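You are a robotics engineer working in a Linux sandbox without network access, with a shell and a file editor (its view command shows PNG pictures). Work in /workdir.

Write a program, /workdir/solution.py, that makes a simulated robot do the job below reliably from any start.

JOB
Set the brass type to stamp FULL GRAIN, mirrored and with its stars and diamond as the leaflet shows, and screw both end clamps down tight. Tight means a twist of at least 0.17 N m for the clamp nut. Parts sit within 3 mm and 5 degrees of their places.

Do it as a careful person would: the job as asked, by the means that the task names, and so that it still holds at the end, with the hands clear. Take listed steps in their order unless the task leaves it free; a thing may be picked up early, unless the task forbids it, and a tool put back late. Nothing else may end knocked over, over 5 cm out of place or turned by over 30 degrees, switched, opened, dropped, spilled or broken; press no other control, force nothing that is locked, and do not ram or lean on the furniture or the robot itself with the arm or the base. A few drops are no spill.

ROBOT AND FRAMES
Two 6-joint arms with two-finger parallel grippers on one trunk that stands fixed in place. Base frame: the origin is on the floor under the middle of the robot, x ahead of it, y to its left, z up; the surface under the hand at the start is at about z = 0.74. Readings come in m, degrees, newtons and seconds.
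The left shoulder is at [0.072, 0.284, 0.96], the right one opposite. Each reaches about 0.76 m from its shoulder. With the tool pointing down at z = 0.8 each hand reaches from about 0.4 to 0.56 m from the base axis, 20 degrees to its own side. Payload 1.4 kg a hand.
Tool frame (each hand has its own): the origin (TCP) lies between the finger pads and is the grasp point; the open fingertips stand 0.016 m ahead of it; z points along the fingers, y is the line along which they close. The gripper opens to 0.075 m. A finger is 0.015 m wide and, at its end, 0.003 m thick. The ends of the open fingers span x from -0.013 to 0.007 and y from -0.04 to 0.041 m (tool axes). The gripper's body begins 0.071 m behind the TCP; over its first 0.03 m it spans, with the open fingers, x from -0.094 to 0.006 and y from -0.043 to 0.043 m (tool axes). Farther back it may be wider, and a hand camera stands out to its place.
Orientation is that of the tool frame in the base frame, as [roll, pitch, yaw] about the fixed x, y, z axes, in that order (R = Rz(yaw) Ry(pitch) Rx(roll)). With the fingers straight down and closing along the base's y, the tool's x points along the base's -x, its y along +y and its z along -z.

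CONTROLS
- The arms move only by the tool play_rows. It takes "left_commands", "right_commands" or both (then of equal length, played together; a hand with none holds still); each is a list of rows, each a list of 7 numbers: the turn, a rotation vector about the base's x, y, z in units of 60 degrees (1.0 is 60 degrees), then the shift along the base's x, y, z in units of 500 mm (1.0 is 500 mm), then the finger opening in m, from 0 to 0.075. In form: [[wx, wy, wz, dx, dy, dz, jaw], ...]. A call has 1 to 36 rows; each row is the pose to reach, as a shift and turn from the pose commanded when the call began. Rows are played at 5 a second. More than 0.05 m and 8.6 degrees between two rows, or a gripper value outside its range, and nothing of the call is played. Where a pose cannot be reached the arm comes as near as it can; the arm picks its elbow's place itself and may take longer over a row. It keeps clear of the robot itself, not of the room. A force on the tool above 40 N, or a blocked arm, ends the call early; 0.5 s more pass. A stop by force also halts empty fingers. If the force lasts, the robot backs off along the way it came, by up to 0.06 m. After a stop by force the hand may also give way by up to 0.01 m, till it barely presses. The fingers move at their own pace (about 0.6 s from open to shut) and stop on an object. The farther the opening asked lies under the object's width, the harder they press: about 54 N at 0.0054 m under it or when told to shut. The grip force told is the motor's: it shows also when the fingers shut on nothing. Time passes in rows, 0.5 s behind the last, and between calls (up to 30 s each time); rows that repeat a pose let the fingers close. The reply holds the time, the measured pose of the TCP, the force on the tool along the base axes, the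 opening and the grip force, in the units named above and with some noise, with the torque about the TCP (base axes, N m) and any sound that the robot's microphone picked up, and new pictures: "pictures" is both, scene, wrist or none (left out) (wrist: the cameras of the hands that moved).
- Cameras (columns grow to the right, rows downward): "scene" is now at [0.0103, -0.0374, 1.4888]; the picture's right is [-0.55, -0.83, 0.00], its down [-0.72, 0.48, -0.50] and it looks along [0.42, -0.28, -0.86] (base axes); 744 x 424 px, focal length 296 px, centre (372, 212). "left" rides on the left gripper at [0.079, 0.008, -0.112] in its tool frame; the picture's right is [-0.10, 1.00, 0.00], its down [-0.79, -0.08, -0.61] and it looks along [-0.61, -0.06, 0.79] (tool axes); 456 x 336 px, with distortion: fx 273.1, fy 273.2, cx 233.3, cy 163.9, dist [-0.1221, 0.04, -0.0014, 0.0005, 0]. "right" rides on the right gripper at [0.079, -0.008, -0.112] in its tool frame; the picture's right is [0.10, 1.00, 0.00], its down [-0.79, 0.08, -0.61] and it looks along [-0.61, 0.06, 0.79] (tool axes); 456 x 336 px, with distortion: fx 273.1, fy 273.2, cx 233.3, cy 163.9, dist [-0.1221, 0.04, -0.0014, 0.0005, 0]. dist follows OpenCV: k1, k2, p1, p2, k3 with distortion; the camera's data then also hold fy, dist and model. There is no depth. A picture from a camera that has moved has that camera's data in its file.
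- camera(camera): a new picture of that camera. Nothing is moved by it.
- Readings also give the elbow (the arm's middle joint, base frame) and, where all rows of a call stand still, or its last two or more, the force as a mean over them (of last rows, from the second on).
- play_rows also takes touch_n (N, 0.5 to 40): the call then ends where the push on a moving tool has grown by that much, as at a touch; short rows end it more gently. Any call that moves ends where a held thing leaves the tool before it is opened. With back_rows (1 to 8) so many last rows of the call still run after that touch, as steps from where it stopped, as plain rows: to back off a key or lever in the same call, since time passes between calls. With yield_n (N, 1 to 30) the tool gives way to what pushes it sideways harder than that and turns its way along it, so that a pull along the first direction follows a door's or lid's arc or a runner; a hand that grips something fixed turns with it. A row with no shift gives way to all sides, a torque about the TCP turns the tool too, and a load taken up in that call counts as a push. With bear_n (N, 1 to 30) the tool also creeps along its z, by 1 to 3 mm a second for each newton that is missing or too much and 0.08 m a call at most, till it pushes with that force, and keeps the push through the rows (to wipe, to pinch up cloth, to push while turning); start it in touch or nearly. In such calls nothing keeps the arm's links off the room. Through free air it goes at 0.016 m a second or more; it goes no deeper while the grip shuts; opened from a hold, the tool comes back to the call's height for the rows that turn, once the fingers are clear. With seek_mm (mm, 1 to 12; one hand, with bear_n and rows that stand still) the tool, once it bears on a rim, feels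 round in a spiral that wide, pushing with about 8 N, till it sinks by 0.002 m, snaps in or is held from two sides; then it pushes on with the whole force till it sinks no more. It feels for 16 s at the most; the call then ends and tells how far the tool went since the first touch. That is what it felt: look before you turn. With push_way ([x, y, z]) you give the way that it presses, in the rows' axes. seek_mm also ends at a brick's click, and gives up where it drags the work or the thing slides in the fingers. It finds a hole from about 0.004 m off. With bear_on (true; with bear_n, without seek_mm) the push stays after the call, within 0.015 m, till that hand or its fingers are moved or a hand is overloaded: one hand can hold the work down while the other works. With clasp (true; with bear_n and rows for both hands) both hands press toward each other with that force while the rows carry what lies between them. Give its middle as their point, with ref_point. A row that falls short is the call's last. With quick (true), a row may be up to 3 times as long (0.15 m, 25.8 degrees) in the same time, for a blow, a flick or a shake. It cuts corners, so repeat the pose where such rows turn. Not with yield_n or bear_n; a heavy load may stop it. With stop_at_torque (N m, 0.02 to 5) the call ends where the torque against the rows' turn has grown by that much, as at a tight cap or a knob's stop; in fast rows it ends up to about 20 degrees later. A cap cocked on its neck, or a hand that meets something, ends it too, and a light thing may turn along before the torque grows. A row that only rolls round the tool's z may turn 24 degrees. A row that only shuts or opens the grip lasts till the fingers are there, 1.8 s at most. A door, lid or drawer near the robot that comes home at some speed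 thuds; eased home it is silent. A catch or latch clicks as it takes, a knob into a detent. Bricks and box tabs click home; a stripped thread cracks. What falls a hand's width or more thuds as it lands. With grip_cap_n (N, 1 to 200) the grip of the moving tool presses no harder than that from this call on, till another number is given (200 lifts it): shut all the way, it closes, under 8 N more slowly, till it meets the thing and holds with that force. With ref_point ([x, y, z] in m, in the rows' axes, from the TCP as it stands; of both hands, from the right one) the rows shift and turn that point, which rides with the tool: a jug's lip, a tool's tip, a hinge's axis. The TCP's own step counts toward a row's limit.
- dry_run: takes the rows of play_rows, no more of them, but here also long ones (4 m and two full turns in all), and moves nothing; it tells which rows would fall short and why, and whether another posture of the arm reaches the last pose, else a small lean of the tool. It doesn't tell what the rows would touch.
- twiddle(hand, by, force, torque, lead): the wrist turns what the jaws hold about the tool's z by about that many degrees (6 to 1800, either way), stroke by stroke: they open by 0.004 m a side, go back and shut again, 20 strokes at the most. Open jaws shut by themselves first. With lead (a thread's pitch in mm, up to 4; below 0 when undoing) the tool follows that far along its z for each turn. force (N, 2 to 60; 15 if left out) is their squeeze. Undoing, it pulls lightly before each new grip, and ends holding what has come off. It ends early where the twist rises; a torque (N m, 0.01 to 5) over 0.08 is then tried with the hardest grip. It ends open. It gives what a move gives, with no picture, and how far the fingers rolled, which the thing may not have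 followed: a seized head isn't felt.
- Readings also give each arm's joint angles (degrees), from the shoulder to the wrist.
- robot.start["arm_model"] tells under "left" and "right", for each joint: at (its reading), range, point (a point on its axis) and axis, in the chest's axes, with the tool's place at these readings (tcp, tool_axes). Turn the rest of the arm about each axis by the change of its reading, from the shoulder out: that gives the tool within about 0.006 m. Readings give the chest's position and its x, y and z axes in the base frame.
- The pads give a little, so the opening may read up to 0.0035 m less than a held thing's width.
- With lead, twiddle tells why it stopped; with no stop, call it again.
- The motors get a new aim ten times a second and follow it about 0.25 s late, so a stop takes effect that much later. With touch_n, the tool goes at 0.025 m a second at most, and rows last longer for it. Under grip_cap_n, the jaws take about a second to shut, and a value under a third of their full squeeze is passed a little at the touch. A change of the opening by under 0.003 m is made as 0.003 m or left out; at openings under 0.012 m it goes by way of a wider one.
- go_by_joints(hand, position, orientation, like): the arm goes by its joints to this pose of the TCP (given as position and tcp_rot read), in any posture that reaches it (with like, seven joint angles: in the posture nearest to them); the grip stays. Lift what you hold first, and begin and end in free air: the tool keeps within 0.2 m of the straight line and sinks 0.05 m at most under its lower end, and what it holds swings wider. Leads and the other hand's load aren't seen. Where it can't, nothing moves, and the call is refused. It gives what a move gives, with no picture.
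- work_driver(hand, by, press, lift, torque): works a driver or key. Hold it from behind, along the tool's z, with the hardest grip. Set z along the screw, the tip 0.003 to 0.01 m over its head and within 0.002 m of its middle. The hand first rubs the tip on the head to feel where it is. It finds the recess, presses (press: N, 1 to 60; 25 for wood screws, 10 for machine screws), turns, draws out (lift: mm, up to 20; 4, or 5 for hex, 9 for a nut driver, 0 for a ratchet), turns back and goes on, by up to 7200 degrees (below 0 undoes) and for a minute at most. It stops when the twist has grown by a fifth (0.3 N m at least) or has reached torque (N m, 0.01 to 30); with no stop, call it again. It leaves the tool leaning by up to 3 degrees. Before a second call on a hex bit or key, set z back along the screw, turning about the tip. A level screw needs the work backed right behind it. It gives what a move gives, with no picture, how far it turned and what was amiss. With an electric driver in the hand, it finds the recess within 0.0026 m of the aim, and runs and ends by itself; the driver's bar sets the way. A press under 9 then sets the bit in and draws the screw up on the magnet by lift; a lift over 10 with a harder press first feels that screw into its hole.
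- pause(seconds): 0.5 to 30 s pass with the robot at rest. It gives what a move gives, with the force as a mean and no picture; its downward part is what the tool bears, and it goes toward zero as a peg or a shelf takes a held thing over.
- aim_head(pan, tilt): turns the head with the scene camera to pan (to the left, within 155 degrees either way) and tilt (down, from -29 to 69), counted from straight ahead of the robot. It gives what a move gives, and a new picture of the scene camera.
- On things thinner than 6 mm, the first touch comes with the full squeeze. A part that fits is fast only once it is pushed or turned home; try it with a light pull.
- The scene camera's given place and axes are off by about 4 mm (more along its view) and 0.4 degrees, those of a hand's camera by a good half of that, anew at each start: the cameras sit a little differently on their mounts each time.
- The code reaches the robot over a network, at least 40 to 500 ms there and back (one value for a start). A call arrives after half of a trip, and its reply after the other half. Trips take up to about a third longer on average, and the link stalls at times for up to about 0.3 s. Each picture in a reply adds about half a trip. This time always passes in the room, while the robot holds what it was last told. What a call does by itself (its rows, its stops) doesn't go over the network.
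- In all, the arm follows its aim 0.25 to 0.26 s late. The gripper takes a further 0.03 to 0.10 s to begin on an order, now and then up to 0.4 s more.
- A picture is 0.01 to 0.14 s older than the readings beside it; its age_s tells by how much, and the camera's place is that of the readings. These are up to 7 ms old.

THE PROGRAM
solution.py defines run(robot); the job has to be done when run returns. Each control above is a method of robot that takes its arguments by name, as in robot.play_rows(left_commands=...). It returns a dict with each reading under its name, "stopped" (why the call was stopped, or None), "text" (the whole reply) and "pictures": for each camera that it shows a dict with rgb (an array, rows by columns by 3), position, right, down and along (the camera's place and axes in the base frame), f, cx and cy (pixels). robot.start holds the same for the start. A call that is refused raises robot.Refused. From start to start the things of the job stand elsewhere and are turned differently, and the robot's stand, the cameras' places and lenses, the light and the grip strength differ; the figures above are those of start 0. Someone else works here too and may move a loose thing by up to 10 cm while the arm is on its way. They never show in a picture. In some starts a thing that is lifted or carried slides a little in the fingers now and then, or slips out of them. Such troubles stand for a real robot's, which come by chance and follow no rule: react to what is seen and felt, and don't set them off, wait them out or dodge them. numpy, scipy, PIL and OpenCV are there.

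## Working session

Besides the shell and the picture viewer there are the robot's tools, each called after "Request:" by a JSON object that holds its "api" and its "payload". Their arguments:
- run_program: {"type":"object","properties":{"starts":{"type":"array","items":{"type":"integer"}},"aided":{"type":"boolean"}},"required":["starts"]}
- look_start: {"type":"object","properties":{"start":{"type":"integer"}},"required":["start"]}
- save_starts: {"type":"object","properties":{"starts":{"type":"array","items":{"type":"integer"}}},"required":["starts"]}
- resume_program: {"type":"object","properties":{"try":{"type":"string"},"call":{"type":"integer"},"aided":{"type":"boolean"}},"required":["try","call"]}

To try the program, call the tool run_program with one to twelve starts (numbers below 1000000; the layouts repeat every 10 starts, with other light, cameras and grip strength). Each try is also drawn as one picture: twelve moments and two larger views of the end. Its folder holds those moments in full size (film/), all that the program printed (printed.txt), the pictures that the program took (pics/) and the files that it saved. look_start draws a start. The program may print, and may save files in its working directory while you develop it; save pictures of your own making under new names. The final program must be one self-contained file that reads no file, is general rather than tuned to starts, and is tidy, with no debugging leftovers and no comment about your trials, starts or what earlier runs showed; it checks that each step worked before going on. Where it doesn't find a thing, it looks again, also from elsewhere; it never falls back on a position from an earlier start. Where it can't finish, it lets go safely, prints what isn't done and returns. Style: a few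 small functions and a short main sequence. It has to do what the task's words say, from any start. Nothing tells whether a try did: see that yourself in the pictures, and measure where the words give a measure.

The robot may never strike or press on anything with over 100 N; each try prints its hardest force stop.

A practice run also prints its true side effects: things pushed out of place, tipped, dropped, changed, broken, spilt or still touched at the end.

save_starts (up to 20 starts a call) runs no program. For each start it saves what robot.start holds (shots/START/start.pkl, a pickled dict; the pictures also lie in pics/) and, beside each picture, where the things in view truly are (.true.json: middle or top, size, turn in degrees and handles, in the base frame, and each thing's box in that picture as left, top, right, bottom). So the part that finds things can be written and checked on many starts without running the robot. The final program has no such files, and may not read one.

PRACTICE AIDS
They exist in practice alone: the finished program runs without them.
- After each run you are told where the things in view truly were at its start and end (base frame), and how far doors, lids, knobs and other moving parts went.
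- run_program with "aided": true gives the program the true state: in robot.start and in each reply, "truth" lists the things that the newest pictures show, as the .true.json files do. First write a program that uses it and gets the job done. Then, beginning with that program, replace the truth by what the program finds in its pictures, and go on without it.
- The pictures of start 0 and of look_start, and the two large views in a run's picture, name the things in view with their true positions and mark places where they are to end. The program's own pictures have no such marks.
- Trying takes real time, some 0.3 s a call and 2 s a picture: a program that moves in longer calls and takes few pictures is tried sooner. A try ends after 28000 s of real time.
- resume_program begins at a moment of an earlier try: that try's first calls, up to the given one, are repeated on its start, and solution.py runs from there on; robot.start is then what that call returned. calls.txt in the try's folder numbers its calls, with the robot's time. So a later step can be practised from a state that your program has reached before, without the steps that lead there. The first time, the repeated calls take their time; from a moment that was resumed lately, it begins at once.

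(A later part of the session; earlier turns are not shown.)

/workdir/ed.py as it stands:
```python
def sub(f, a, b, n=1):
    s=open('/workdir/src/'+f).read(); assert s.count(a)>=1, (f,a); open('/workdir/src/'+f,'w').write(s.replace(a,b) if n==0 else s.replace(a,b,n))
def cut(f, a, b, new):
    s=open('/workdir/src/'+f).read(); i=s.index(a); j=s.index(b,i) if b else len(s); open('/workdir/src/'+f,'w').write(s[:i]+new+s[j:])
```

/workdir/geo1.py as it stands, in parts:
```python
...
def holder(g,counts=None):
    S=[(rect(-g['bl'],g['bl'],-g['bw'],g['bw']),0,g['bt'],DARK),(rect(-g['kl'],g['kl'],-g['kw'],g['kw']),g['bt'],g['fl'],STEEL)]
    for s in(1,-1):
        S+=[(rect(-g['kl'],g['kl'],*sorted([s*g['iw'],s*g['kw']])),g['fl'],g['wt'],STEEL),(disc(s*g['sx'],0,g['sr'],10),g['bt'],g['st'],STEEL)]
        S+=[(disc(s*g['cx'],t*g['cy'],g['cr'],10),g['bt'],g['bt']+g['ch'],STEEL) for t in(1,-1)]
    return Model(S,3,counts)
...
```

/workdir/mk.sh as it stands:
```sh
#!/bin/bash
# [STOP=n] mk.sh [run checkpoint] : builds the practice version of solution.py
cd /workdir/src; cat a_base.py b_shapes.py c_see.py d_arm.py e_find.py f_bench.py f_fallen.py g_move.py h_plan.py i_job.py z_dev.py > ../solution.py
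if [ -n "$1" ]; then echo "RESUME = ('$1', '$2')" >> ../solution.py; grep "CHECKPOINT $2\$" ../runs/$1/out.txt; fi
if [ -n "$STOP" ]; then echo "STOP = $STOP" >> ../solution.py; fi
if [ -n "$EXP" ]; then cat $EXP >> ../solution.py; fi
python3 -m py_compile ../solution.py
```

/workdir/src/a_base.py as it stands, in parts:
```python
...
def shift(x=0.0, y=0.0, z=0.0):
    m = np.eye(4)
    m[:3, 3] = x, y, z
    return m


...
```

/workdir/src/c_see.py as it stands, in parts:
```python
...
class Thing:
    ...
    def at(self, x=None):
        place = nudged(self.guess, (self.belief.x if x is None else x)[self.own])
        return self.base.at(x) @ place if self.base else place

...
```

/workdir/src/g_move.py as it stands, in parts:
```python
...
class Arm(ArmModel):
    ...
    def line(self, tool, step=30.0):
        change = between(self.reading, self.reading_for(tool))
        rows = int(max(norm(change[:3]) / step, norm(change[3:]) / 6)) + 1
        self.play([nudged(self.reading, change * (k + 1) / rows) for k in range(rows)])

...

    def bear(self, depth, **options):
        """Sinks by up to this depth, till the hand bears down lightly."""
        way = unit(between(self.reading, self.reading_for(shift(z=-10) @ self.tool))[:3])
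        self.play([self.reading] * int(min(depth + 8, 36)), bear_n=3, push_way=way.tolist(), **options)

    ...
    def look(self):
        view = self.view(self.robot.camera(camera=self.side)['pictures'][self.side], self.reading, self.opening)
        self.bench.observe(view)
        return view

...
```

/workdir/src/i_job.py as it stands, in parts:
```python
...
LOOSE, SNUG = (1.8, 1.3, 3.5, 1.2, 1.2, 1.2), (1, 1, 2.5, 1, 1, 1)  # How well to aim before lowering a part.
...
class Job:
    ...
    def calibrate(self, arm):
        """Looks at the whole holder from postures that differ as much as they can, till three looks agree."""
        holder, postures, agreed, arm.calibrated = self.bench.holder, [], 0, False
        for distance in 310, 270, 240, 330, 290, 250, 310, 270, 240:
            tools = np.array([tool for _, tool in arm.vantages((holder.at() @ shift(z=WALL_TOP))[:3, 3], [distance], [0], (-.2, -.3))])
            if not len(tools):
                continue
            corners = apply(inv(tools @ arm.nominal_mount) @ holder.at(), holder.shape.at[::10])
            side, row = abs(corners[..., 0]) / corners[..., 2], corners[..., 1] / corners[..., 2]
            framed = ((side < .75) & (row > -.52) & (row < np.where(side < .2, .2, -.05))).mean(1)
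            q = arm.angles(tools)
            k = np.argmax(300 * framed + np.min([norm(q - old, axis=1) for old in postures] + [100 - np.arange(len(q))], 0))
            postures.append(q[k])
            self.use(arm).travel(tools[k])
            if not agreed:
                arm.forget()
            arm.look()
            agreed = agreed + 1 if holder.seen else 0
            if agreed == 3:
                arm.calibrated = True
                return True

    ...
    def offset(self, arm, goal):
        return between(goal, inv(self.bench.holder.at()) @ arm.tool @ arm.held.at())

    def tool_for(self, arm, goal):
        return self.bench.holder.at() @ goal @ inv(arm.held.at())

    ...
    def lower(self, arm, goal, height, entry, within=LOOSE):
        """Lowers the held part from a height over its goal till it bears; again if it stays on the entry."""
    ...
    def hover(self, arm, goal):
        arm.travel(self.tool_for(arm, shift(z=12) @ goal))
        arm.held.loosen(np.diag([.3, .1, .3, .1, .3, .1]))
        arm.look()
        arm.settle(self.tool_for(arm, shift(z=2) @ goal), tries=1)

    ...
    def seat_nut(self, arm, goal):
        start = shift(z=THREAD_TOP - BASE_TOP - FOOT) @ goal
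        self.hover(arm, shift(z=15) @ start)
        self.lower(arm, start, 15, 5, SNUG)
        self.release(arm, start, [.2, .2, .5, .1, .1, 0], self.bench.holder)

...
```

View /workdir/runs/046_start120/film.png

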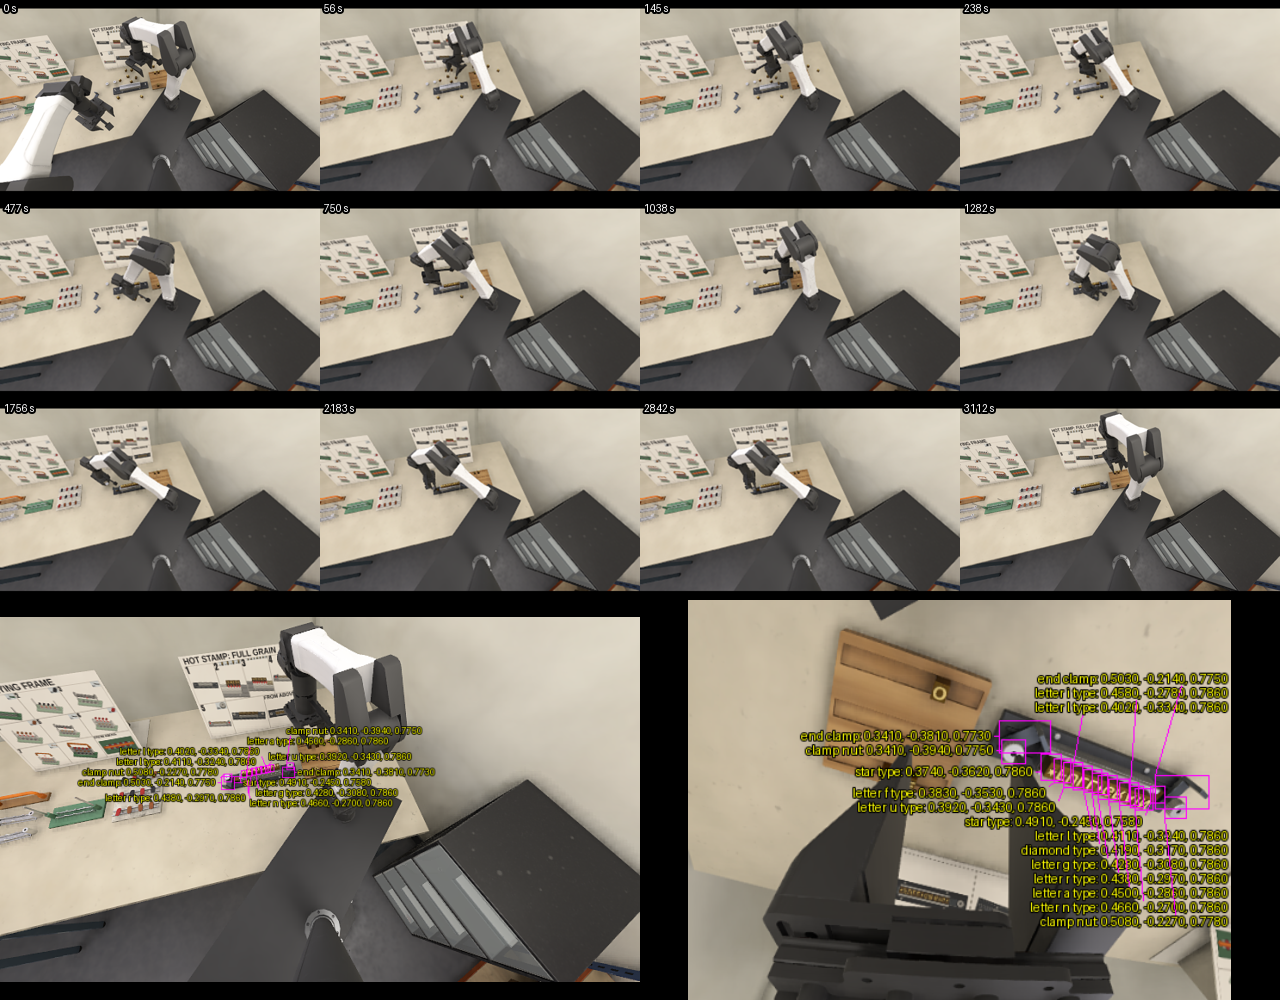

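```bash
cd /workdir && for s in 120 121 122 127 128 129; do echo == $s; awk '/CHECKPOINT 12$/{f=1} f' runs/045_start$s/out.txt | grep -E "down \[|PLAN (clamp|nut).*final|TROUBLE" | grep -v "set down" | cut -c1-110; done
```

```text
== 120
[451] PLAN clamp right merit 0.01 width 22 tilt 0 0 [-17.   0.  39.] final
[485] down [-0.28  0.45 -4.01 -0.14  0.   -0.02] [0.4, 0.0, 2.7]
[508] PLAN clamp right merit 0.52 width 22 tilt 0 0 [-17.   0.  39.] final
[531] down [ -1.05  -0.19 -12.63   0.08   0.02   0.02] [0.2, 0.9, 3.0]
[534] PLAN nut right merit 1.10 width 24 tilt 0 0 [-0. -0. 26.] final
[564] down [-1.35  0.54 11.53  0.8   0.57 -0.12] [-0.2, 0.8, 4.8]
[570] down [ 0.82 -1.04  2.46  0.58  0.25 -0.04] [0.8, 0.6, 2.5]
[707] PLAN nut right merit 1.10 width 24 tilt 0 0 [-0.  0. 26.] final
[731] down [-0.65  0.22 12.96  0.52  0.35  0.1 ] [-1.2, -0.7, 4.3]
[735] down [ 0.65 -0.9   3.52  0.43  0.39 -0.06] [0.0, -0.6, 3.8]
== 121
[532] TROUBLE the clamp does not get down to the table
[550] PLAN clamp right merit 0.08 width 22 tilt 16 16 [-13.5  -0.   38.6] final
[580] down [ 0.52 -1.64  7.94  0.02 -0.26  0.05] [-0.4, -0.6, 5.4]
[588] down [-0.57  1.2   8.09  0.39  0.11  0.02] [1.2, -0.2, 4.7]
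[596] down [ 0.78 -0.13  8.24  0.04 -0.17  0.04] [-0.5, -0.9, 4.4]
[606] down [ -0.45  -0.11 -10.67   0.18   0.15  -0.05] [-0.3, 0.1, -1.4]
[609] PLAN clamp left merit 0.10 width 22 tilt 0 0 [-18.   0.  39.] final
[640] down [ 0.09  0.15 -4.43 -0.01  0.01 -0.03] [-0.8, 1.3, 4.2]
[664] PLAN nut right merit 1.00 width 24 tilt 0 0 [-0. -0. 26.] final
[689] down [ 0.88 -1.19  1.36  0.21  0.29  0.16] [-4.5, -2.7, 2.0]
[835] PLAN nut left merit 1.00 width 24 tilt 0 0 [-0.  0. 26.] final
[858] down [-0.29 -0.7  11.62  0.05 -0.06  0.4 ] [-3.3, 1.2, 4.1]
[866] down [ 1.86 -0.63  2.83  0.28 -0.37  0.09] [-1.8, 0.7, 3.2]
== 122
[493] PLAN clamp right merit -0.23 width 22 tilt 4 4 [-15.79   0.    37.04] final
[517] down [ -0.03   0.42 -12.93  -0.08   0.03  -0.01] [-2.8, -2.4, 4.5]
[520] PLAN clamp left merit -0.54 width 22 tilt 8 8 [-15.4    0.    38.12] final
[543] down [  0.75   0.16 -13.46   0.15   0.02  -0.03] [1.3, 0.3, 6.5]
[546] PLAN nut right merit 1.00 width 24 tilt 0 0 [-0. -0. 26.] final
[568] down [ 0.51 -0.93  0.84  0.75  0.28 -0.09] [-1.6, -0.6, 3.6]
[678] PLAN nut left merit 1.00 width 24 tilt 0 0 [-0.  0. 26.] final
[705] down [0.96 0.18 2.7  0.02 0.08 0.07] [-3.6, 0.8, 3.3]
== 127
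[447] PLAN clamp left merit 0.04 width 22 tilt 28 28 [-23.09   0.    41.47] final
[468] down [  1.11   0.14 -11.91   0.15  -0.17   0.04] [0.3, 0.1, 4.5]
[494] PLAN clamp left merit 0.10 width 22 tilt 0 0 [-17.    0.   37.5] final
[520] down [  0.64  -0.62 -12.8   -0.03   0.08  -0.08] [-3.2, 1.1, 1.3]
[543] PLAN nut right merit 1.00 width 24 tilt 0 0 [-0. -0. 26.] final
[564] down [ 0.08  0.92 12.68  0.36 -0.28 -0.13] [-0.3, 0.3, 4.6]
[572] down [-1.5  -1.23  3.66  0.21 -0.14 -0.04] [0.4, 0.4, 4.0]
[692] PLAN nut left merit 1.00 width 24 tilt 0 0 [-0.  0. 26.] final
[712] down [ 0.35  0.3  13.32  0.43  0.18  0.04] [0.9, 0.5, 4.9]
[716] down [ 1.25  0.04 14.22  0.33  0.14  0.03] [-2.5, 1.6, 4.2]
[726] down [-0.43 -0.44 14.99  0.36 -0.05  0.09] [2.8, 0.4, 4.7]
[730] down [-0.21 -0.31 14.72  0.28  0.06  0.04] [-3.2, 0.7, 3.5]
[732] TROUBLE the nut does not go down into its place
[744] PLAN nut left merit 1.10 width 24 tilt 0 0 [-0.  0. 26.] final
[764] down [ 0.82 -1.61 12.21 -0.18  0.01  0.37] [-2.4, 1.7, 4.4]
[770] down [-0.26  0.16 13.24  0.2   0.23  0.16] [2.1, -0.3, 4.2]
[776] down [ 1.74 -0.73  3.56 -0.01  0.1  -0.1 ] [0.4, 0.1, 3.8]
== 128
[831] PLAN clamp right merit -0.03 width 22 tilt 32 32 [-12.98  -0.    37.91] final
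[856] down [-0.03 -0.29 -8.77 -0.12 -0.13  0.15] [1.4, -0.8, 5.0]
[884] PLAN clamp left merit -0.01 width 22 tilt 12 12 [-15.14   0.    37.75] final
[910] down [  0.63  -0.72 -13.39  -0.15  -0.11   0.15] [-2.9, 1.9, 5.1]
[913] PLAN nut right merit 0.98 width 24 tilt 0 0 [-0.  -0.  27.5] final
[938] down [ 0.52 -0.27  0.11  0.68  0.22  0.07] [-4.1, -1.6, 2.8]
[1079] PLAN nut left merit 1.10 width 24 tilt 0 0 [-0.  0. 26.] final
[1103] down [ 1.28 -0.5   2.06  0.05 -0.15  0.12] [-2.8, 0.8, 3.3]
== 129
[461] PLAN clamp right merit -0.02 width 22 tilt 16 16 [-13.5  -0.   38.6] final
[492] down [ -0.08  -0.33 -11.99  -0.01  -0.09  -0.02] [-1.2, -0.7, 5.3]
[495] PLAN clamp left merit 0.14 width 22 tilt 4 4 [-16.69   0.    38.6 ] final
[519] down [ 0.64 -0.05 -7.76 -0.11 -0.04 -0.08] [-0.3, -0.6, 1.0]
[543] PLAN nut right merit 1.00 width 24 tilt 0 0 [-0. -0. 26.] final
[572] down [ 0.09 -1.02  1.19  0.1   0.21  0.36] [0.2, -1.3, 4.4]
[723] PLAN nut left merit 1.10 width 24 tilt 0 0 [-0.  0. 26.] final
[741] down [ 1.39 -0.57  2.5  -0.04  0.26  0.23] [1.7, -0.3, 3.1]
```

```bash
cd /workdir && cat src/c_see.py src/e_find.py
```

```text
# ---------------------------------------------------------------- estimation

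class Belief:
    """Mean and covariance of everything that is estimated."""

    def __init__(self):
        self.x, self.cov = np.zeros(0), np.zeros((0, 0))

    def add(self, sigma, mean=0.0):
        known = len(self.x)
        self.x = np.r_[self.x, np.zeros(len(sigma)) + mean]
        self.cov = np.pad(self.cov, (0, len(sigma)))
        self.cov[known:, known:] = np.diag(np.square(sigma))
        return np.arange(known, len(self.x))

    def forget(self, slots, keep, sigma):
        self.x[slots] *= keep
        self.cov[slots] *= keep
        self.cov[:, slots] *= keep
        self.cov[slots, slots] += (1 - keep ** 2) * np.square(sigma)

    def spread(self, function, slots, noise):
        """For a pose that depends on these slots: its covariance with some noise, and the filter's gain for it."""
        centre = function(self.x)
        steps = np.eye(len(self.x))[slots] * 0.01
        slope = np.array([between(centre, function(self.x + step)) for step in steps]).T * 100
        cross = self.cov[:, slots] @ slope.T
        own = slope @ cross[slots] + np.diag(np.square(noise))
        return own, cross @ inv(own)


class Thing:
    """A thing that lies on the table, sits on another thing (its base), or rides in the tool frame of an arm."""

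    def __init__(self, belief, name, place, sigma, shape=None):
        self.belief, self.name, self.shape = belief, name, shape or SHAPES[name]
        self.own, self.seen, self.clarity = belief.add(sigma), None, np.inf
        self.put(place, sigma)

    def put(self, place, sigma, arm=None, base=None):
        self.belief.forget(self.own, 0, sigma)
        self.guess, self.arm, self.base = place, arm, base
        self.slots = np.r_[self.own, base.own] if base else self.own

    def at(self, x=None):
        place = nudged(self.guess, (self.belief.x if x is None else x)[self.own])
        return self.base.at(x) @ place if self.base else place

    def loosen(self, changes):
        """Allows for it having moved by about each of these changes, either way."""
        self.belief.cov[np.ix_(self.own, self.own)] += np.transpose(changes) @ changes


# ---------------------------------------------------------------- pictures

# The share of edges that agree, less a toll for a great change; how many of the sign's agree, less half of all.
Fit = namedtuple('Fit', 'share sign change cov')


def sample(image, pixels):
    flat = np.float32(pixels).reshape(len(pixels), -1, 2)
    found = cv2.remap(image, flat, None, cv2.INTER_CUBIC, borderMode=cv2.BORDER_REPLICATE)
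    return found.reshape(pixels.shape[:-1] + image.shape[2:])


def fill(image, outline, value, border=0):
    outline = np.int32(np.round(np.clip(outline, -3e4, 3e4) * 16))
    cv2.fillPoly(image, [outline], value, shift=4)
    if border:
        cv2.polylines(image, [outline], True, value, int(2 * border), shift=4)


class View:
    """A picture, in linear colours in which the table is white, with the pose of its camera."""

    def __init__(self, belief, picture, eye, slots, arm=None):
        self.belief, self.eye, self.slots, self.arm = belief, eye, slots, arm
        self.focal = np.array([picture['f'], picture.get('fy', picture['f'])])
        self.centre, self.lens = np.array([picture['cx'], picture['cy']]), np.array(picture.get('dist', [0.0] * 5))
        self.colour = (np.float32(picture['rgb']) / 255) ** 2.2
        self.free = np.zeros(self.colour.shape[:2], np.uint8)
        self.free[4:-4, 4:-4] = 1

    def balance(self, pixels):
        """Scales the colours by those of the table, which most of these pixels show."""
        colours = sample(self.colour, pixels[self.shows(pixels)])
        light = colours.sum(1)
        self.colour /= np.median(colours[light >= np.percentile(light, 50)], 0)
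        red, green, blue = np.moveaxis(cv2.GaussianBlur(self.colour, (0, 0), .6), -1, 0)
        tint = np.clip(9 * (blue - red) / (red + green + blue + .1), -1, 1)
        shine = np.clip(cv2.dilate(green * (tint < -.9), np.ones((21, 21))), .5, 1)
        self.features = np.dstack([tint, tint ** 2 * np.clip(3 * green / shine - 1.2, 0, 1.5)])

    def pixels(self, points):
        """Where points of the camera's frame show."""
        x, y = np.moveaxis(points[..., :2] / np.maximum(points[..., 2:], 1), -1, 0)
        k1, k2, p1, p2, _ = self.lens
        r2 = np.minimum(x * x + y * y, 2)
        gain = 1 + k1 * r2 + k2 * r2 * r2
        bent = x * gain + 2 * p1 * x * y + p2 * (r2 + 2 * x * x), y * gain + p1 * (r2 + 2 * y * y) + 2 * p2 * x * y
        return np.stack(bent, -1) * self.focal + self.centre

    def rays(self, pixels):
        flat = cv2.undistortPoints(((pixels - self.centre) / self.focal).reshape(-1, 1, 2), np.eye(3), self.lens)
        return np.c_[flat[:, 0], np.ones(len(flat))]

    def ground(self, pixels, height):
        """Where these pixels lie in the base frame, at this height above the table."""
        eye = self.eye(self.belief.x)
        rays = self.rays(pixels) @ eye[:3, :3].T
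        return eye[:3, 3] + rays * (TABLE_Z + height - eye[2, 3]) / np.minimum(rays[:, 2:], -.01)

    def clarity(self, point):
        """How many pixels a millimetre of a level face there takes up, at the least."""
        sight = self.eye(self.belief.x)[:3, 3] - point
        return self.focal[0] * sight[2] / (sight @ sight)

    def cover(self, bodies, border):
        """Which pixels the bodies (shape, pose) cover, with a border."""
        rows, columns = self.free.shape
        grid = np.mgrid[.5:columns:2, .5:rows:2].T
        mask = np.isfinite(cast(bodies, self.rays(grid))[0]).reshape(grid.shape[:2])
        return cv2.dilate(np.uint8(mask).repeat(2, 0).repeat(2, 1), np.ones((2 * border + 1,) * 2)) > 0

    def shows(self, pixels):
        u, v = np.moveaxis(np.clip(pixels, 0, np.array(self.free.shape[::-1]) - 1).round().astype(int), -1, 0)
        return self.free[v, u] > 0

    def relative(self, thing, x):
        """The pose of a thing in the camera's frame."""
        return inv(self.arm.mount(x) if thing.arm else self.eye(x)) @ thing.at(x)

    def bodies(self, things, skip=None):
        """Shapes and poses of the things in the camera's frame."""
        back, mount = inv(self.eye(self.belief.x)), inv(self.arm.mount(self.belief.x)) if self.arm else None
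        return [(thing.shape, (mount if thing.arm else back) @ thing.at())
                for thing in things if thing is not skip and thing.arm in (None, self.arm)]


def cast(bodies, rays):
    """Depth and stuff of the first of the bodies (shape, pose) that each ray of the camera meets."""
    depth, stuff, ways = np.full(len(rays), np.inf), np.full(len(rays), TABLE), unit(rays)
    for shape, place in bodies:
        middle = apply(place, shape.middle)
        near = np.flatnonzero(middle @ middle - np.maximum(ways @ middle, 0) ** 2 < shape.radius ** 2)
        if not len(near):
            continue
        hits = shape.hits(inv(place)[:3, 3], rays[near] @ place[:3, :3])
        first = hits.min(1) < depth[near]
        depth[near[first]], stuff[near[first]] = hits.min(1)[first], shape.stuff[hits.argmin(1)[first]]
    return depth, stuff


def edges(view, shape, place, others):
    """The edges of a shape that show well: pixels, normals, colour weights, how they move with the pose, which are marks."""
    turn, points = place[:3, :3].T, apply(place, shape.at)
    rim = ((shape.face1 @ turn) * points).sum(1) * ((shape.face2 @ turn) * points).sum(1) < 0
    k = np.flatnonzero(rim & view.shows(view.pixels(points)) & (points[:, 2] > 30))
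    points, out = points[k], unit(np.cross(shape.along[k] @ turn, points[k]))
    out *= np.sign((out * ((shape.face1[k] + shape.face2[k]) @ turn)).sum(1, keepdims=True))
    own = shape.hits(inv(place)[:3, 3], points @ turn.T)
    own[shape.owner[k, None] == np.arange(own.shape[1])] = np.inf
    clear = np.minimum(own.min(1), cast(others, points)[0]) > 1 - 0.7 / points[:, 2]
    depth, beyond = cast([(shape, place)] + others, points + out * points[:, 2:] * 2 / view.focal[0])
    weights = CONTRAST[shape.inner[k], np.where(shape.outer[k] < 0, beyond, shape.outer[k])]
    good = clear & (depth > 1 - 4 / points[:, 2]) & weights.any(1)
    points, out, k = points[good], out[good], k[good]
    pixels = view.pixels(points)
    normals = unit(view.pixels(points + shape.along[k] @ turn * .01) - pixels)[:, ::-1] * (1, -1)
    normals *= np.sign(((view.pixels(points + out * .01) - pixels) * normals).sum(1, keepdims=True))
    moves = [np.eye(3)[i] if i < 3 else np.cross(np.radians(np.eye(3)[i - 3]), points - place[:3, 3]) for i in range(6)]
    moves = np.stack([view.pixels(points + move * .01) - pixels for move in moves], -1) * 100
    return pixels, normals, weights[good], moves, shape.owner[k] < 0


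def snap(view, pixels, normals, weights, reach):
    """How far along each normal the edge lies, and how strong it is."""
    steps = np.arange(-reach - 1, reach + 1.01, .5)
    line = pixels[:, None] + steps[:, None] * normals[:, None]
    aside = normals[:, None, ::-1] * (.6, -.6)
    profile = np.einsum('nsc,nc->ns', sample(view.colour, line + aside) + sample(view.colour, line - aside), weights)
    rise, steps = (profile[:, 4:] + profile[:, 3:-1] - profile[:, 1:-3] - profile[:, :-4]) / 6, steps[2:-2]
    peaks = np.where((rise[:, 1:-1] >= rise[:, :-2]) & (rise[:, 1:-1] >= rise[:, 2:]), rise[:, 1:-1], 0)
    rows, k = np.arange(len(rise)), (peaks * np.exp(-.5 * (steps[1:-1] / reach) ** 2)).argmax(1)
    before, peak, after = (rise[rows, k + i] for i in range(3))
    return steps[k + 1] + np.clip((before - after) / np.minimum(before - 2 * peak + after, -1e-9), -1, 1) / 4, peaks[rows, k]


def rough_fit(view, found, prior, boldness):
    """The change of pose that puts the edges on contrast, by sampling ever more closely."""
    pixels, normals, weights, moves, _ = (a[::max(1, len(a) // 120)] for a in found)
    mean, cov, chance = np.zeros(6), prior * boldness, np.random.default_rng(0)
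    for _ in range(9):
        width = np.sqrt(np.einsum('nik,kl,nil->n', moves, cov, moves).mean())
        if width < 1.5:
            break
        gap = np.clip(width / 3, 1.5, 6)
        soft = cv2.GaussianBlur(np.minimum(view.colour, 1.3), (0, 0), gap / 2)
        tries = chance.multivariate_normal(mean, cov, 500)
        spots = pixels + np.einsum('nik,mk->mni', moves, tries)
        rise = ((sample(soft, spots + gap * normals) - sample(soft, spots - gap * normals)) * weights).sum(2)
        score = np.where(view.shows(spots), np.tanh(rise * 3), .2).mean(1)
        best = tries[np.argsort(-score + .004 * ((tries @ inv(prior)) * tries).sum(1))[:25]]
        mean, cov = best.mean(0), np.cov(best.T) + cov * .1
    return mean


def fine_fit(view, shape, place, prior, others, change):
    """Draws the edges of a shape to those of the picture, beginning with a change of its pose."""
    stiff = np.pad(inv(prior), (0, 1))
    stiff[6, 6] = 0.3 ** -2  # The last unknown is how far light spills over dark edges.
    for reach in (4, 2.5, 2):
        pixels, normals, weights, moves, marks = edges(view, shape, nudged(place, change), others)
        if len(pixels) < 10:
            return Fit(0, 0, change, prior)
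        offset, strength = snap(view, pixels, normals, weights, reach)
        slope = np.c_[np.einsum('nik,ni->nk', moves, normals), np.sign(weights.sum(1))]
        wanted, miss = offset + slope[:, :6] @ change, offset
        for scale in (reach / 2, reach / 3, reach / 4, reach / 4):
            trust = np.clip(strength / .05 - .5, 0, 1) / (1 + (miss / scale) ** 2) / (.12 * max(1, len(miss) / 30))
            cov = inv(stiff + (slope.T * trust) @ slope)
            solved = cov @ (slope.T * trust) @ wanted
            miss = wanted - slope @ solved
        change = solved[:6]
    agree = (strength > .04) & (abs(miss) < 1)
    return Fit(agree.mean() - change @ inv(prior) @ change / 150, np.sum(agree[marks] - .5), change, cov[:6, :6])


def fit(view, shape, place, prior, others):
    """The best fit of a shape to the picture; None if it is hidden."""
    found, fits = edges(view, shape, place, others), []
    if len(found[0]) < 10:
        return None
    for boldness in 1, .2, 2.5, .5, 0:
        start = rough_fit(view, found, prior, boldness)
        fits.append(fine_fit(view, shape, place, prior, others, start))
        if fits[-1].share > .85 or not start.any() and boldness >= 1:
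            break
    return max(fits, key=lambda one: one.share)
# ---------------------------------------------------------------- finding things

def locate(view, thing, others, needed=.52):
    """Fits a thing to the picture and updates the belief. Tells whether it is there, or None if it is hidden."""
    belief, slots = thing.belief, np.r_[view.slots, thing.slots]
    before = belief.x.copy()
    noise = [.08, .08, 3, 3, 3, .1] if thing.name == 'nut' else [.08, .08, .2, .1, .1, .1]  # Glare blurs a nut's size.
    for _ in range(3):
        prior, gain = belief.spread(lambda x: view.relative(thing, x), slots, noise)
        found = fit(view, thing.shape, view.relative(thing, belief.x), prior, view.bodies(others, thing))
        if found is None or found.share < needed:
            belief.x = before
            return found and False
        *_, change, cov = found
        belief.x = belief.x + gain @ change
        if norm(change) < 6:
            break
    belief.cov = belief.cov - gain @ (prior - cov) @ gain.T
    return True


def paint(view, shape, place):
    """The features that a shape at this pose would show, and the pixel at which that patch begins."""
    solids = sorted(zip((apply(place, solid) for solid in shape.solids), shape.stuff), key=lambda s: -norm(s[0].mean(0)))
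    outlines = [(cv2.convexHull(np.float32(view.pixels(points)))[:, 0], stuff) for points, stuff in solids]
    outlines += [(view.pixels(apply(place, np.c_[outline, np.full(len(outline), z)])), stuff)
                 for outline, z, stuff, _ in shape.marks if (place[:3, 2] @ place[:3, 3] + z < 0) == (z > shape.middle[2])]
    corners = np.clip(np.vstack([outline for outline, _ in outlines]), -200, 900)
    low = np.floor(corners.min(0)) - 2
    size = np.int32(corners.max(0) - low + 4)[::-1]
    stuffs = np.zeros(size * 2, np.uint8)
    for outline, stuff in outlines:
        fill(stuffs, (outline - low) * 2 + .5, int(stuff))
    return cv2.GaussianBlur(LOOKS[stuffs], (0, 0), 2)[::2, ::2], low


def best_guesses(view, features, guesses, reach):
    """Slides each guess (name, pose on the table) to where it looks most like the picture; best first."""
    rated, pad, back = [], 300, inv(view.eye(view.belief.x))
    features = cv2.copyMakeBorder(features, pad, pad + 400, pad, pad + 400, cv2.BORDER_CONSTANT)
    for name, place in guesses:
        patch, low = paint(view, SHAPES[name], back @ place)
        u, v = np.int32(low) + pad - reach
        window = features[v:v + len(patch) + 2 * reach, u:u + patch.shape[1] + 2 * reach]
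        match = cv2.matchTemplate(window, patch, cv2.TM_CCORR) - np.square(patch).sum() / 2
        _, score, _, offset = cv2.minMaxLoc(match)
        rated.append((score, name, place, np.subtract(offset, reach)))
    for score, name, place, offset in sorted(rated, key=lambda guess: -guess[0]):
        middle = apply(place, SHAPES[name].middle)
        moved = view.ground(view.pixels(apply(back, middle[None])) + offset, middle[2] - TABLE_Z)[0]
        yield score, name, shift(*(moved - middle)) @ place


def blobs(view, features):
    """Patches that are warmer or cooler than the table: place, whether warm, and size in pixels."""
    eye = view.eye(view.belief.x)[:3, 3]
    for warm, mask in (True, features[..., 0] < -.8), (False, features[..., 0] > .45):
        _, _, stats, middles = cv2.connectedComponentsWithStats(cv2.morphologyEx(np.uint8(mask), cv2.MORPH_OPEN, np.ones((3, 3))))
        for (*_, width, height, area), point in zip(stats[1:], view.ground(middles, 15)[1:]):
            if 80 < area * (norm(point - eye) / view.focal[0]) ** 2 < 5000:
                yield point, warm, max(width, height)
```

```bash
cd /workdir && python3 - <<'E'
from ed import *
sub('g_move.py', "def bear(self, depth, **options):", "def bear(self, depth):")
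sub('g_move.py', "push_way=way.tolist(), **options)", "push_way=way.tolist())")
sub('i_job.py', """            arm.look()
            aim = shift(*-.7 * self.offset(arm, goal)[:2]) @ aim
            arm.line(self.tool_for(arm, shift(z=height - self.offset(arm, goal)[2]) @ inv(self.bench.holder.at()) @ arm.tool @ arm.held.at()), 5)
""", """            arm.look()
            error = self.offset(arm, goal)
            aim = shift(*-.7 * error[:2]) @ aim
            arm.line(shift(z=max(height - error[2], 6)) @ arm.tool, 5)
""")
sub('i_job.py', """        self.hover(arm, shift(z=15) @ start)
        self.lower(arm, start, 15, 5, SNUG)""", """        self.hover(arm, shift(z=17) @ start)
        self.lower(arm, start, 17, 6, SNUG)""")
E
./mk.sh; cat src/f_bench.py src/h_plan.py
```

```text
# ---------------------------------------------------------------- the table

class Relief:
    """How high the things stand at each spot of the table, all widened by a margin."""

    def __init__(self, things, margin, floor=0):
        self.height = np.full((3600, 2400), floor, np.uint8)
        for points in sorted((apply(thing.at(), solid) for thing in things if not thing.arm for solid in thing.shape.solids),
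                             key=lambda points: points[:, 2].max()):
            top = int(np.clip(round(points[:, 2].max() - TABLE_Z), floor, 255))
            fill(self.height, cv2.convexHull(np.float32(self.cells(points))), top, 2 * margin)

    @staticmethod
    def cells(points):
        return (points[..., :2] + (200, 900)) * 2

    def room(self, poses, points):
        """For each pose of these points, how far they stay above everything."""
        points = apply(poses, points)
        cells = np.clip(self.cells(points) + .5, 0, (2399, 3599)).astype(int)
        return (points[..., 2] - TABLE_Z - self.height[cells[..., 1], cells[..., 0]]).min(-1)


class Bench:
    """The things that have been found, and the spots that are worth a look."""

    def __init__(self):
        self.belief, self.holder, self.hints, self.patches = Belief(), None, [], []
        self.things = [Thing(self.belief, 'chest', shift(z=TABLE_Z), [0] * 6)]

    def named(self, name):
        return [thing for thing in self.things if thing.name == name]

    def missing(self):
        return {name for name in PARTS if len(self.named(name)) < PARTS.count(name)}

    def lose(self, part):
        """Forgets a part, all but the spot where to look for it."""
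        if part in self.things:
            self.things.remove(part)
        self.hints.insert(0, np.r_[(part.arm.tool @ part.at() if part.arm else part.at())[:2, 3], TABLE_Z + 15])

    def inside(self, points):
        """Whether points lie in the work area round the holder."""
        across, away = np.moveaxis(apply(inv(self.holder.at()), points)[..., :2], -1, 0)
        return (abs(across - 80) < 460) & (abs(away - 40) < 360)

    def unexplained(self, view, things):
        """The features of a picture, less those that are due to known things."""
        warm, cool = (view.cover(view.bodies([thing for thing in things if max(LOOKS[thing.shape.stuff, 0] * way) >= 0]), 3)
                      for way in (-1, 1))
        return view.features * (view.free & ~np.where(view.features[..., 0] < 0, warm, cool))[..., None]

    def overview(self, picture):
        """Tells whether the scene camera shows holder, board and leaflet, and notes where the parts seem to be."""
        slots, eye = self.belief.add([4, 4, 6, .4, .4, .4]), camera_pose(picture)
        view = View(self.belief, picture, lambda x: nudged(eye, x[slots]), slots)
        view.balance(view.pixels(apply(inv(eye), box(range(250, 650, 20), range(-400, 400, 20), [TABLE_Z]))))
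        if not self.holder:
            self.holder = self.find_large(view, 'holder', shift(z=TABLE_Z), box((380, 500), range(-420, 421, 140), range(-150, -29, 10)))
            if not self.holder:
                return False
            self.things.append(Thing(self.belief, 'surroundings', self.holder.at(), [0] * 6))
        for name, places in (('board', box((-270, 270), (-80, 40), (-10, 0, 10))),
                             ('leaflet', box((-60, 60), (180, 270), range(-10, 11, 4)))):
            if not self.named(name) and not self.find_large(view, name, self.holder.at(), places):
                return False
        patches = [point for point, _, _ in blobs(view, self.unexplained(view, self.things)) if self.inside(point)]
        self.hints = sorted(patches, key=lambda point: point[1])
        return True

    def doubt_everything(self):
        """Forgets the types of which there seem to be too many, and notes the whole table as worth a look."""
        for thing in [thing for name in TYPES if len(self.named(name)) > PARTS.count(name) for thing in self.named(name)]:
            if not thing.base:
                self.lose(thing)
        spots = box(range(-320, 461, 40), range(-240, 301, 40), [15])
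        spots = apply(self.holder.at(), spots[np.argsort(norm(spots - (100, 0, 0), axis=1))])
        self.hints += list(spots[Relief(self.things, 0).room(np.eye(4), spots[:, None]) > 0])

    def find_large(self, view, name, frame, places):
        """Looks for a large thing round these places (x, y, heading) of a frame."""
        features = self.unexplained(view, self.things)
        if name != 'board':
            features -= cv2.blur(features, (41, 41))
        guesses = [(name, frame @ shift(x, y) @ spin(2, yaw) @ spin(0, 58 * (name == 'leaflet'))) for x, y, yaw in places]
        for _, _, place in itertools.islice(best_guesses(view, features, guesses, 25), 6):
            thing = Thing(self.belief, name, place, [15, 15, .1, .05, .05, 6])
            if locate(view, thing, self.things, .5):
                self.things.append(thing)
                return thing

    def visible(self, view, points, skip=None, within=330):
        """Which of these points a picture shows from close by."""
        points = apply(inv(view.eye(self.belief.x)), points)
        clear = cast(view.bodies(self.things, skip), points)[0] > .98
        return clear & view.shows(view.pixels(points)) & (norm(points, axis=1) < within)

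    def in_view(self, view, thing):
        """The share of a thing's upper edges that the picture shows."""
        points = apply(thing.at(), thing.shape.at)
        framed = view.shows(view.pixels(apply(inv(view.eye(self.belief.x)), points))).mean()
        return min(framed, self.visible(view, points[points[:, 2] >= np.median(points[:, 2])], thing).mean())

    def observe(self, view):
        """Brings all that is known up to date with a picture of a hand's camera."""
        pixels = np.mgrid[8:450:10, 8:240:10].T.reshape(-1, 2) * 1.0
        bare = np.isinf(cast(view.bodies(self.things), view.rays(pixels))[0]) & self.inside(view.ground(pixels, 0))
        view.balance(pixels[bare] if view.shows(pixels[bare]).sum() > 20 else pixels)
        if not view.arm.calibrated:
            self.holder.seen = locate(view, self.holder, self.things, .72)
            return
        eye, doubted = view.eye(self.belief.x)[:3, 3], []
        for thing in sorted(self.things, key=lambda thing: (thing.name != 'holder', norm(thing.at()[:3, 3] - eye))):
            thing.seen = None
            if thing.arm is view.arm or thing is self.holder or thing.name == 'board':
                thing.seen = locate(view, thing, self.things)
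            elif thing.name in (*TYPES, *PARTS) and not thing.arm and (share := self.in_view(view, thing)) > .5:
                thing.seen = locate(view, thing, self.things)
                clearer = 1.15 * thing.clarity < min(view.clarity(thing.at()[:3, 3]), 1.4)
                if share > .9 and not thing.base and (not thing.seen or clearer):
                    doubted.append(thing)
        self.discover(view, doubted)
        self.update_hints(view)

    def update_hints(self, view):
        """Drops the spots that a picture shows well, and adds the patches in it that nothing explains."""
        self.patches = [(point, warm) for point, warm, _ in blobs(view, self.unexplained(view, self.things))
                        if self.inside(point) and view.clarity(point) > .4]
        unseen = [spot for spot in self.hints if view.clarity(spot) < .9
                  or not self.visible(view, spot + box((-18, 18), (-18, 18), [15])).all()]
        parts = [apply(thing.at(), thing.shape.middle) for thing in self.things if thing.name in PARTS and not thing.arm]
        self.hints = [point for point, _ in self.patches if far(point, parts)] + [spot for spot in unseen if far(spot, parts)]

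    def discover(self, view, doubted):
        """Adds the parts that are new in a picture, and drops doubted ones that are plainly gone."""
        for thing in doubted:
            middle = view.pixels(apply(view.relative(thing, self.belief.x), thing.shape.at))
            if np.mean(sample(view.features, middle)[:, 0] * np.sign(LOOKS[thing.shape.stuff[0], 0])) < .1:
                self.things.remove(thing)
        tried = []
        while True:
            sure = [thing for thing in self.things if thing not in doubted]
            features = self.unexplained(view, sure)
            new = [blob for blob in blobs(view, features) if self.inside(blob[0])
                   and view.clarity(blob[0]) > .7 and all(norm(blob[0] - old) > 4 for old in tried)]
            if not new:
                return
            for point, warm, size in new:
                tried.append(point)
                part = self.identify(view, features, point, warm, size, sure)
                if part:
                    same = [thing for thing in doubted if thing in self.things and norm((thing.at() - part.at())[:2, 3]) < 15]
                    if same:
                        vars(same[0]).update(vars(part))
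                        doubted.remove(same[0])
                    else:
                        self.things.append(part)
                    break

    def identify(self, view, features, point, warm, size, others):
        """The part that a patch shows, if any."""
        back, fitted = inv(view.eye(self.belief.x)), []
        along = np.kron(np.eye(2), back[:3, :3])
        prior = along @ np.diag(np.square([1.5, 1.5, .7, .3, .3, 7])) @ along.T
        for postures in [[(name, (0, 0, 1)) for name in TYPES]] if warm else [[posture] for posture in POSTURES]:
            guesses = [(name, shift(*point[:2]) @ spin(2, yaw) @ SHAPES[name].laid(up))
                       for name, up in postures for yaw in range(0, PERIOD[name], 15)]
            for _, name, place in itertools.islice(best_guesses(view, features, guesses, size // 3 + 2), 4 if warm else 2):
                found = fit(view, SHAPES[name], back @ place, prior, view.bodies(others))
                if found and found.share > .58 and (found.sign > 0 or not warm):
                    moved = inv(back) @ nudged(back @ place, found.change)
                    score = next(best_guesses(view, features, [(name, moved)], 0))[0] if warm else found.share + .03 * place[2, 2]
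                    fitted.append((score, name, nudged(place, between(place, moved) * (1, 1, 0, 0, 0, PERIOD[name] > 15))))
        if fitted:
            _, name, place = max(fitted, key=lambda one: one[0])
            part = Thing(self.belief, name.split()[-1], place, [8, 8, .1, .05, .05, 8 * (PERIOD[name] > 15)], SHAPES[name])
            if self.inside(place[:3, 3]) and self.in_view(view, part) > .9 and locate(view, part, others, .7):
                part.seen, part.clarity = True, view.clarity(point)
                return part

# ---------------------------------------------------------------- planning grasps

Grasp = namedtuple('Grasp', 'merit arm hold width')  # The hold is the pose of the tool in the frame of the part.
JAW_ROOM = 11  # How much wider than a part the fingers open round it.
UPRIGHT = 8  # A part that leans by more has to be stood up first.
YAWS, PITCHES = box(range(0, 360, 15), range(0, 360, 4), [0]).T[:2]  # All the ways to turn the hand to a part.
TURNS = spin(2, YAWS) @ spin(1, PITCHES) @ DOWN


@functools.cache
def holds(shape, way):
    """The holds with the hand turned one way, how well the pads cover the part in each, and its width between them."""
    frame = shift(*shape.solids[0].mean(0)) @ spin(2, YAWS[way])
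    width = round(np.ptp(apply(inv(frame), shape.solids[0])[:, 1]))
    turn, face = spin(1, PITCHES[way]) @ DOWN, box(np.arange(-12.5, 13), [0], np.arange(-14.5, 15))
    offsets, cover = box(np.arange(-14, 22.), [0], np.arange(-22, 6, 1.5)), []
    for side in 1, -1:
        touched = face[shape.distance(apply(frame, face + (0, side * (width / 2 - 1.2), 0))) < 0]
        x, _, z = np.moveaxis(apply(inv(turn), touched) - offsets[:, None], -1, 0)
        area = ((x < PAD_FRONT - .5) & (z < TIP - .5) & (z > -11) & (x > PAD_BACK + .5 + .92 * (z - TIP))).sum(1)
        cover.append(area / np.clip(.45 * len(touched), 1, 80))
    if shape is SHAPES['nut'] and PITCHES[way] == 0:
        cover.append(2 * (offsets[:, 0] == 0))
    tools = np.tile(frame @ turn, (len(offsets), 1, 1))
    tools[:, :3, 3] = apply(frame @ turn, offsets)
    tips = apply(tools, box((PAD_BACK, PAD_FRONT), (-width / 2 - 4, width / 2 + 4), [TIP]))
    cover = np.min(cover, 0) * (shape.distance(tips.reshape(-1, 3)).reshape(-1, 4).min(1) > 2.5)
    return tools[cover > .4], cover[cover > .4], width


def turn_in_jaws(shape, grasp, opening):
    """The least turn about its middle that makes a part as narrow as the jaws are now; None if none does."""
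    middle = shift(*shape.solids[0].mean(0))
    for angle in sorted(range(-75, 76, 3), key=abs):
        turn = middle @ spin(2, angle) @ inv(middle)
        if -1 < np.ptp(apply(inv(grasp.hold) @ turn, shape.solids[0])[:, 1]) - opening < (3 if angle == 0 else 1.6):
            return turn


class Station:
    """A pose at which a part is taken or put, and how well each way to hold it works there."""

    def __init__(self, arms, part, place, reliefs, rise, allowed=True):
        self.part, self.place, self.reliefs, self.known = part, place, reliefs, {}
        tools = place @ shift(*part.shape.solids[0].mean(0)) @ TURNS @ shift(z=-11)
        usable = (tools[:, 2, 2] < -.47) & (abs(tools[:, 2, 1]) < .6) & allowed
        if tilt(place) > UPRIGHT and part.name != 'nut':
            usable &= YAWS % 90 == 0
        self.ease = np.full((len(arms), len(TURNS)), -99.0)
        for ease, arm in zip(self.ease, arms):
            least = np.minimum(*(leeway(arm.angles(shift(z=up) @ tools[usable])) for up in (0, rise)))
            ease[usable] = np.where(least > -6, np.minimum(least / 20, np.minimum(least / 4, .6)) - tools[usable, 2, 2] - 1.6 - .1 * arm.parked, -99)

    def room(self, way):
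        """What it costs each hold of this way that the hand comes close to things."""
        if way not in self.known:
            tools, _, width = holds(self.part.shape, way)
            tools, points = self.place @ tools, hand_points(width - 1, width + JAW_ROOM)
            cost = np.full(len(tools), -99.0)
            free = np.flatnonzero(self.reliefs[0].room(tools, points[::7]) > 2.5)
            for relief, room, toll in zip(self.reliefs[::-1], (3.5, 2.5, 2.5), (0, -.3, -1.2)):
                clear = relief.room(tools[free], points) > room
                cost[free[clear]], free = toll, free[~clear]
            self.known[way] = cost
        return self.known[way]


def best_grasp(arms, one, other, least):
    """The best grasp that works at two stations, if it has more than the least merit."""
    bounds = np.minimum(one.ease, other.ease) + 1.1 - .5 * (YAWS % 90 > 0) * (one.part.name != 'nut')
    found = None
    for k, way in zip(*np.unravel_index(np.argsort(-bounds, None), bounds.shape)):
        if bounds[k, way] < least + .02:
            break
        tools, cover, width = holds(one.part.shape, way)
        merit = bounds[k, way] - 1.1 + np.minimum(cover, .9 + np.minimum(cover, 2) / 10)
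        for station in one, other:
            if merit.max(initial=-99) > least:
                merit = merit + station.room(way)
        if merit.max(initial=-99) > least:
            least = merit.max()
            found = Grasp(least, arms[k], tools[merit.argmax()], width)
    return found


def free_spots(bench, others):
    """Spots of the table with room round them, those in front of the holder first."""
    spots = box(range(-200, 301, 25), range(-200, 126, 25), [0])
    spots = apply(bench.holder.at(), spots[np.argsort(norm(spots - (30, -110, 0), axis=1))])
    relief, chosen = Relief(others, 40), []
    for x, y, _ in spots:
        if relief.room(shift(x, y, TABLE_Z), np.zeros((1, 3))) == 0 and all(norm(spot - (x, y)) > 60 for spot in chosen):
            chosen.append(np.array([x, y]))
    return chosen[:8]


NUT_JAW, SWEEP_STEP = 33, 8


def longest_sweep(bench, arms, nut):
    """The arm that can turn a nut the farthest in one stroke, and the holds along that stroke."""
    relief, runs = Relief([thing for thing in bench.things if thing is not nut], 1), []
    for lean, arm in itertools.product((0, 14, -14), arms):
        sweep = shift(z=17) @ spin(2, -SWEEP_STEP * np.arange(720 // SWEEP_STEP)) @ spin(1, lean) @ DOWN @ shift(z=-11)
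        tools = shift(z=TABLE_Z + BASE_TOP + FOOT - nut.at()[2, 3]) @ nut.at() @ sweep
        usable = (relief.room(tools, hand_points(24, NUT_JAW)) > 0) & (leeway(arm.angles(tools)) > 2)
        runs += [(len(sweep[run]) - 3 * arm.parked - abs(lean) / 2, arm, sweep[run]) for run, in find_objects(label(usable)[0])]
    if not runs:
        raise Trouble('no hand can turn the nut')
    return max(runs, key=lambda run: run[0])[1:]


def spare_place(bench, arm):
    """A free place on the table where this arm can put what it holds."""
    lying = arm.held.shape.resting(arm.tool @ arm.held.at())
    places = [shift(*spot) @ spin(2, yaw) @ lying for spot in free_spots(bench, bench.things) for yaw in range(0, 360, 30)]
    tools = np.array(places) @ inv(arm.held.at())
    room = Relief(bench.things, 6).room(tools, hand_points(arm.opening, arm.opening + JAW_ROOM))
    return places[np.argmax(np.minimum(leeway(arm.angles(tools)), 15) + 5 * np.minimum(room, 0))]


def plan(bench, arms, part, goals, allowed=True, floor=0):
    """The next move of a part, if any: the grasp, where to, and whether that is one of its goals or a spot for a new grasp."""
    others = [thing for thing in bench.things if thing is not part]
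    loose, close = [Relief(others, margin) for margin in (2.5, 6)], [Relief(others, margin, floor) for margin in (.6, 2)]
    here, lying = Station(arms, part, part.at(), [Relief(others, .6), *loose], 20), part.shape.resting(part.at())
    ends = [Station(arms, part, goal, close, 45, allowed) for goal in goals]
    least, choice = -2.5, None
    for end in ends:
        if grasp := best_grasp(arms, here, end, least):
            least, choice = grasp.merit, (grasp, end.place, True)
    least += .35
    for spot in free_spots(bench, others):
        if least > .7 - .5 * (tilt(lying) > UPRIGHT):
            break
        for yaw in range(0, 360 if tilt(lying) > UPRIGHT else PERIOD[part.name], 15):
            stage = Station(arms, part, shift(*spot) @ spin(2, yaw) @ lying, loose, 35)
            first = best_grasp(arms, here, stage, least)
            for second in filter(None, (first and best_grasp(arms, end, stage, least) for end in ends)):
                if min(first.merit, second.merit) > least:
                    least, choice = min(first.merit, second.merit) + .05, (first, stage.place, False)
    return choice


def plan_righting(bench, arms, part):
    """The next move of a fallen part: it is put down so near to upright, or else to its side, that it tips there."""
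    spots = free_spots(bench, [thing for thing in bench.things if thing is not part])[:2]
    for lean in 12, 70, 102:
        if 0 < tilt(part.at()) - lean + 4 < 95:
            leaning = [part.shape.laid((spin(2, side) @ spin(1, lean))[:3, 2]) for side in range(0, 360, 90)]
            goals = [shift(*spot) @ spin(2, yaw) @ one for spot in spots for yaw in range(0, 360, 30) for one in leaning]
            if choice := plan(bench, arms, part, goals):
                return *choice[:2], False
```

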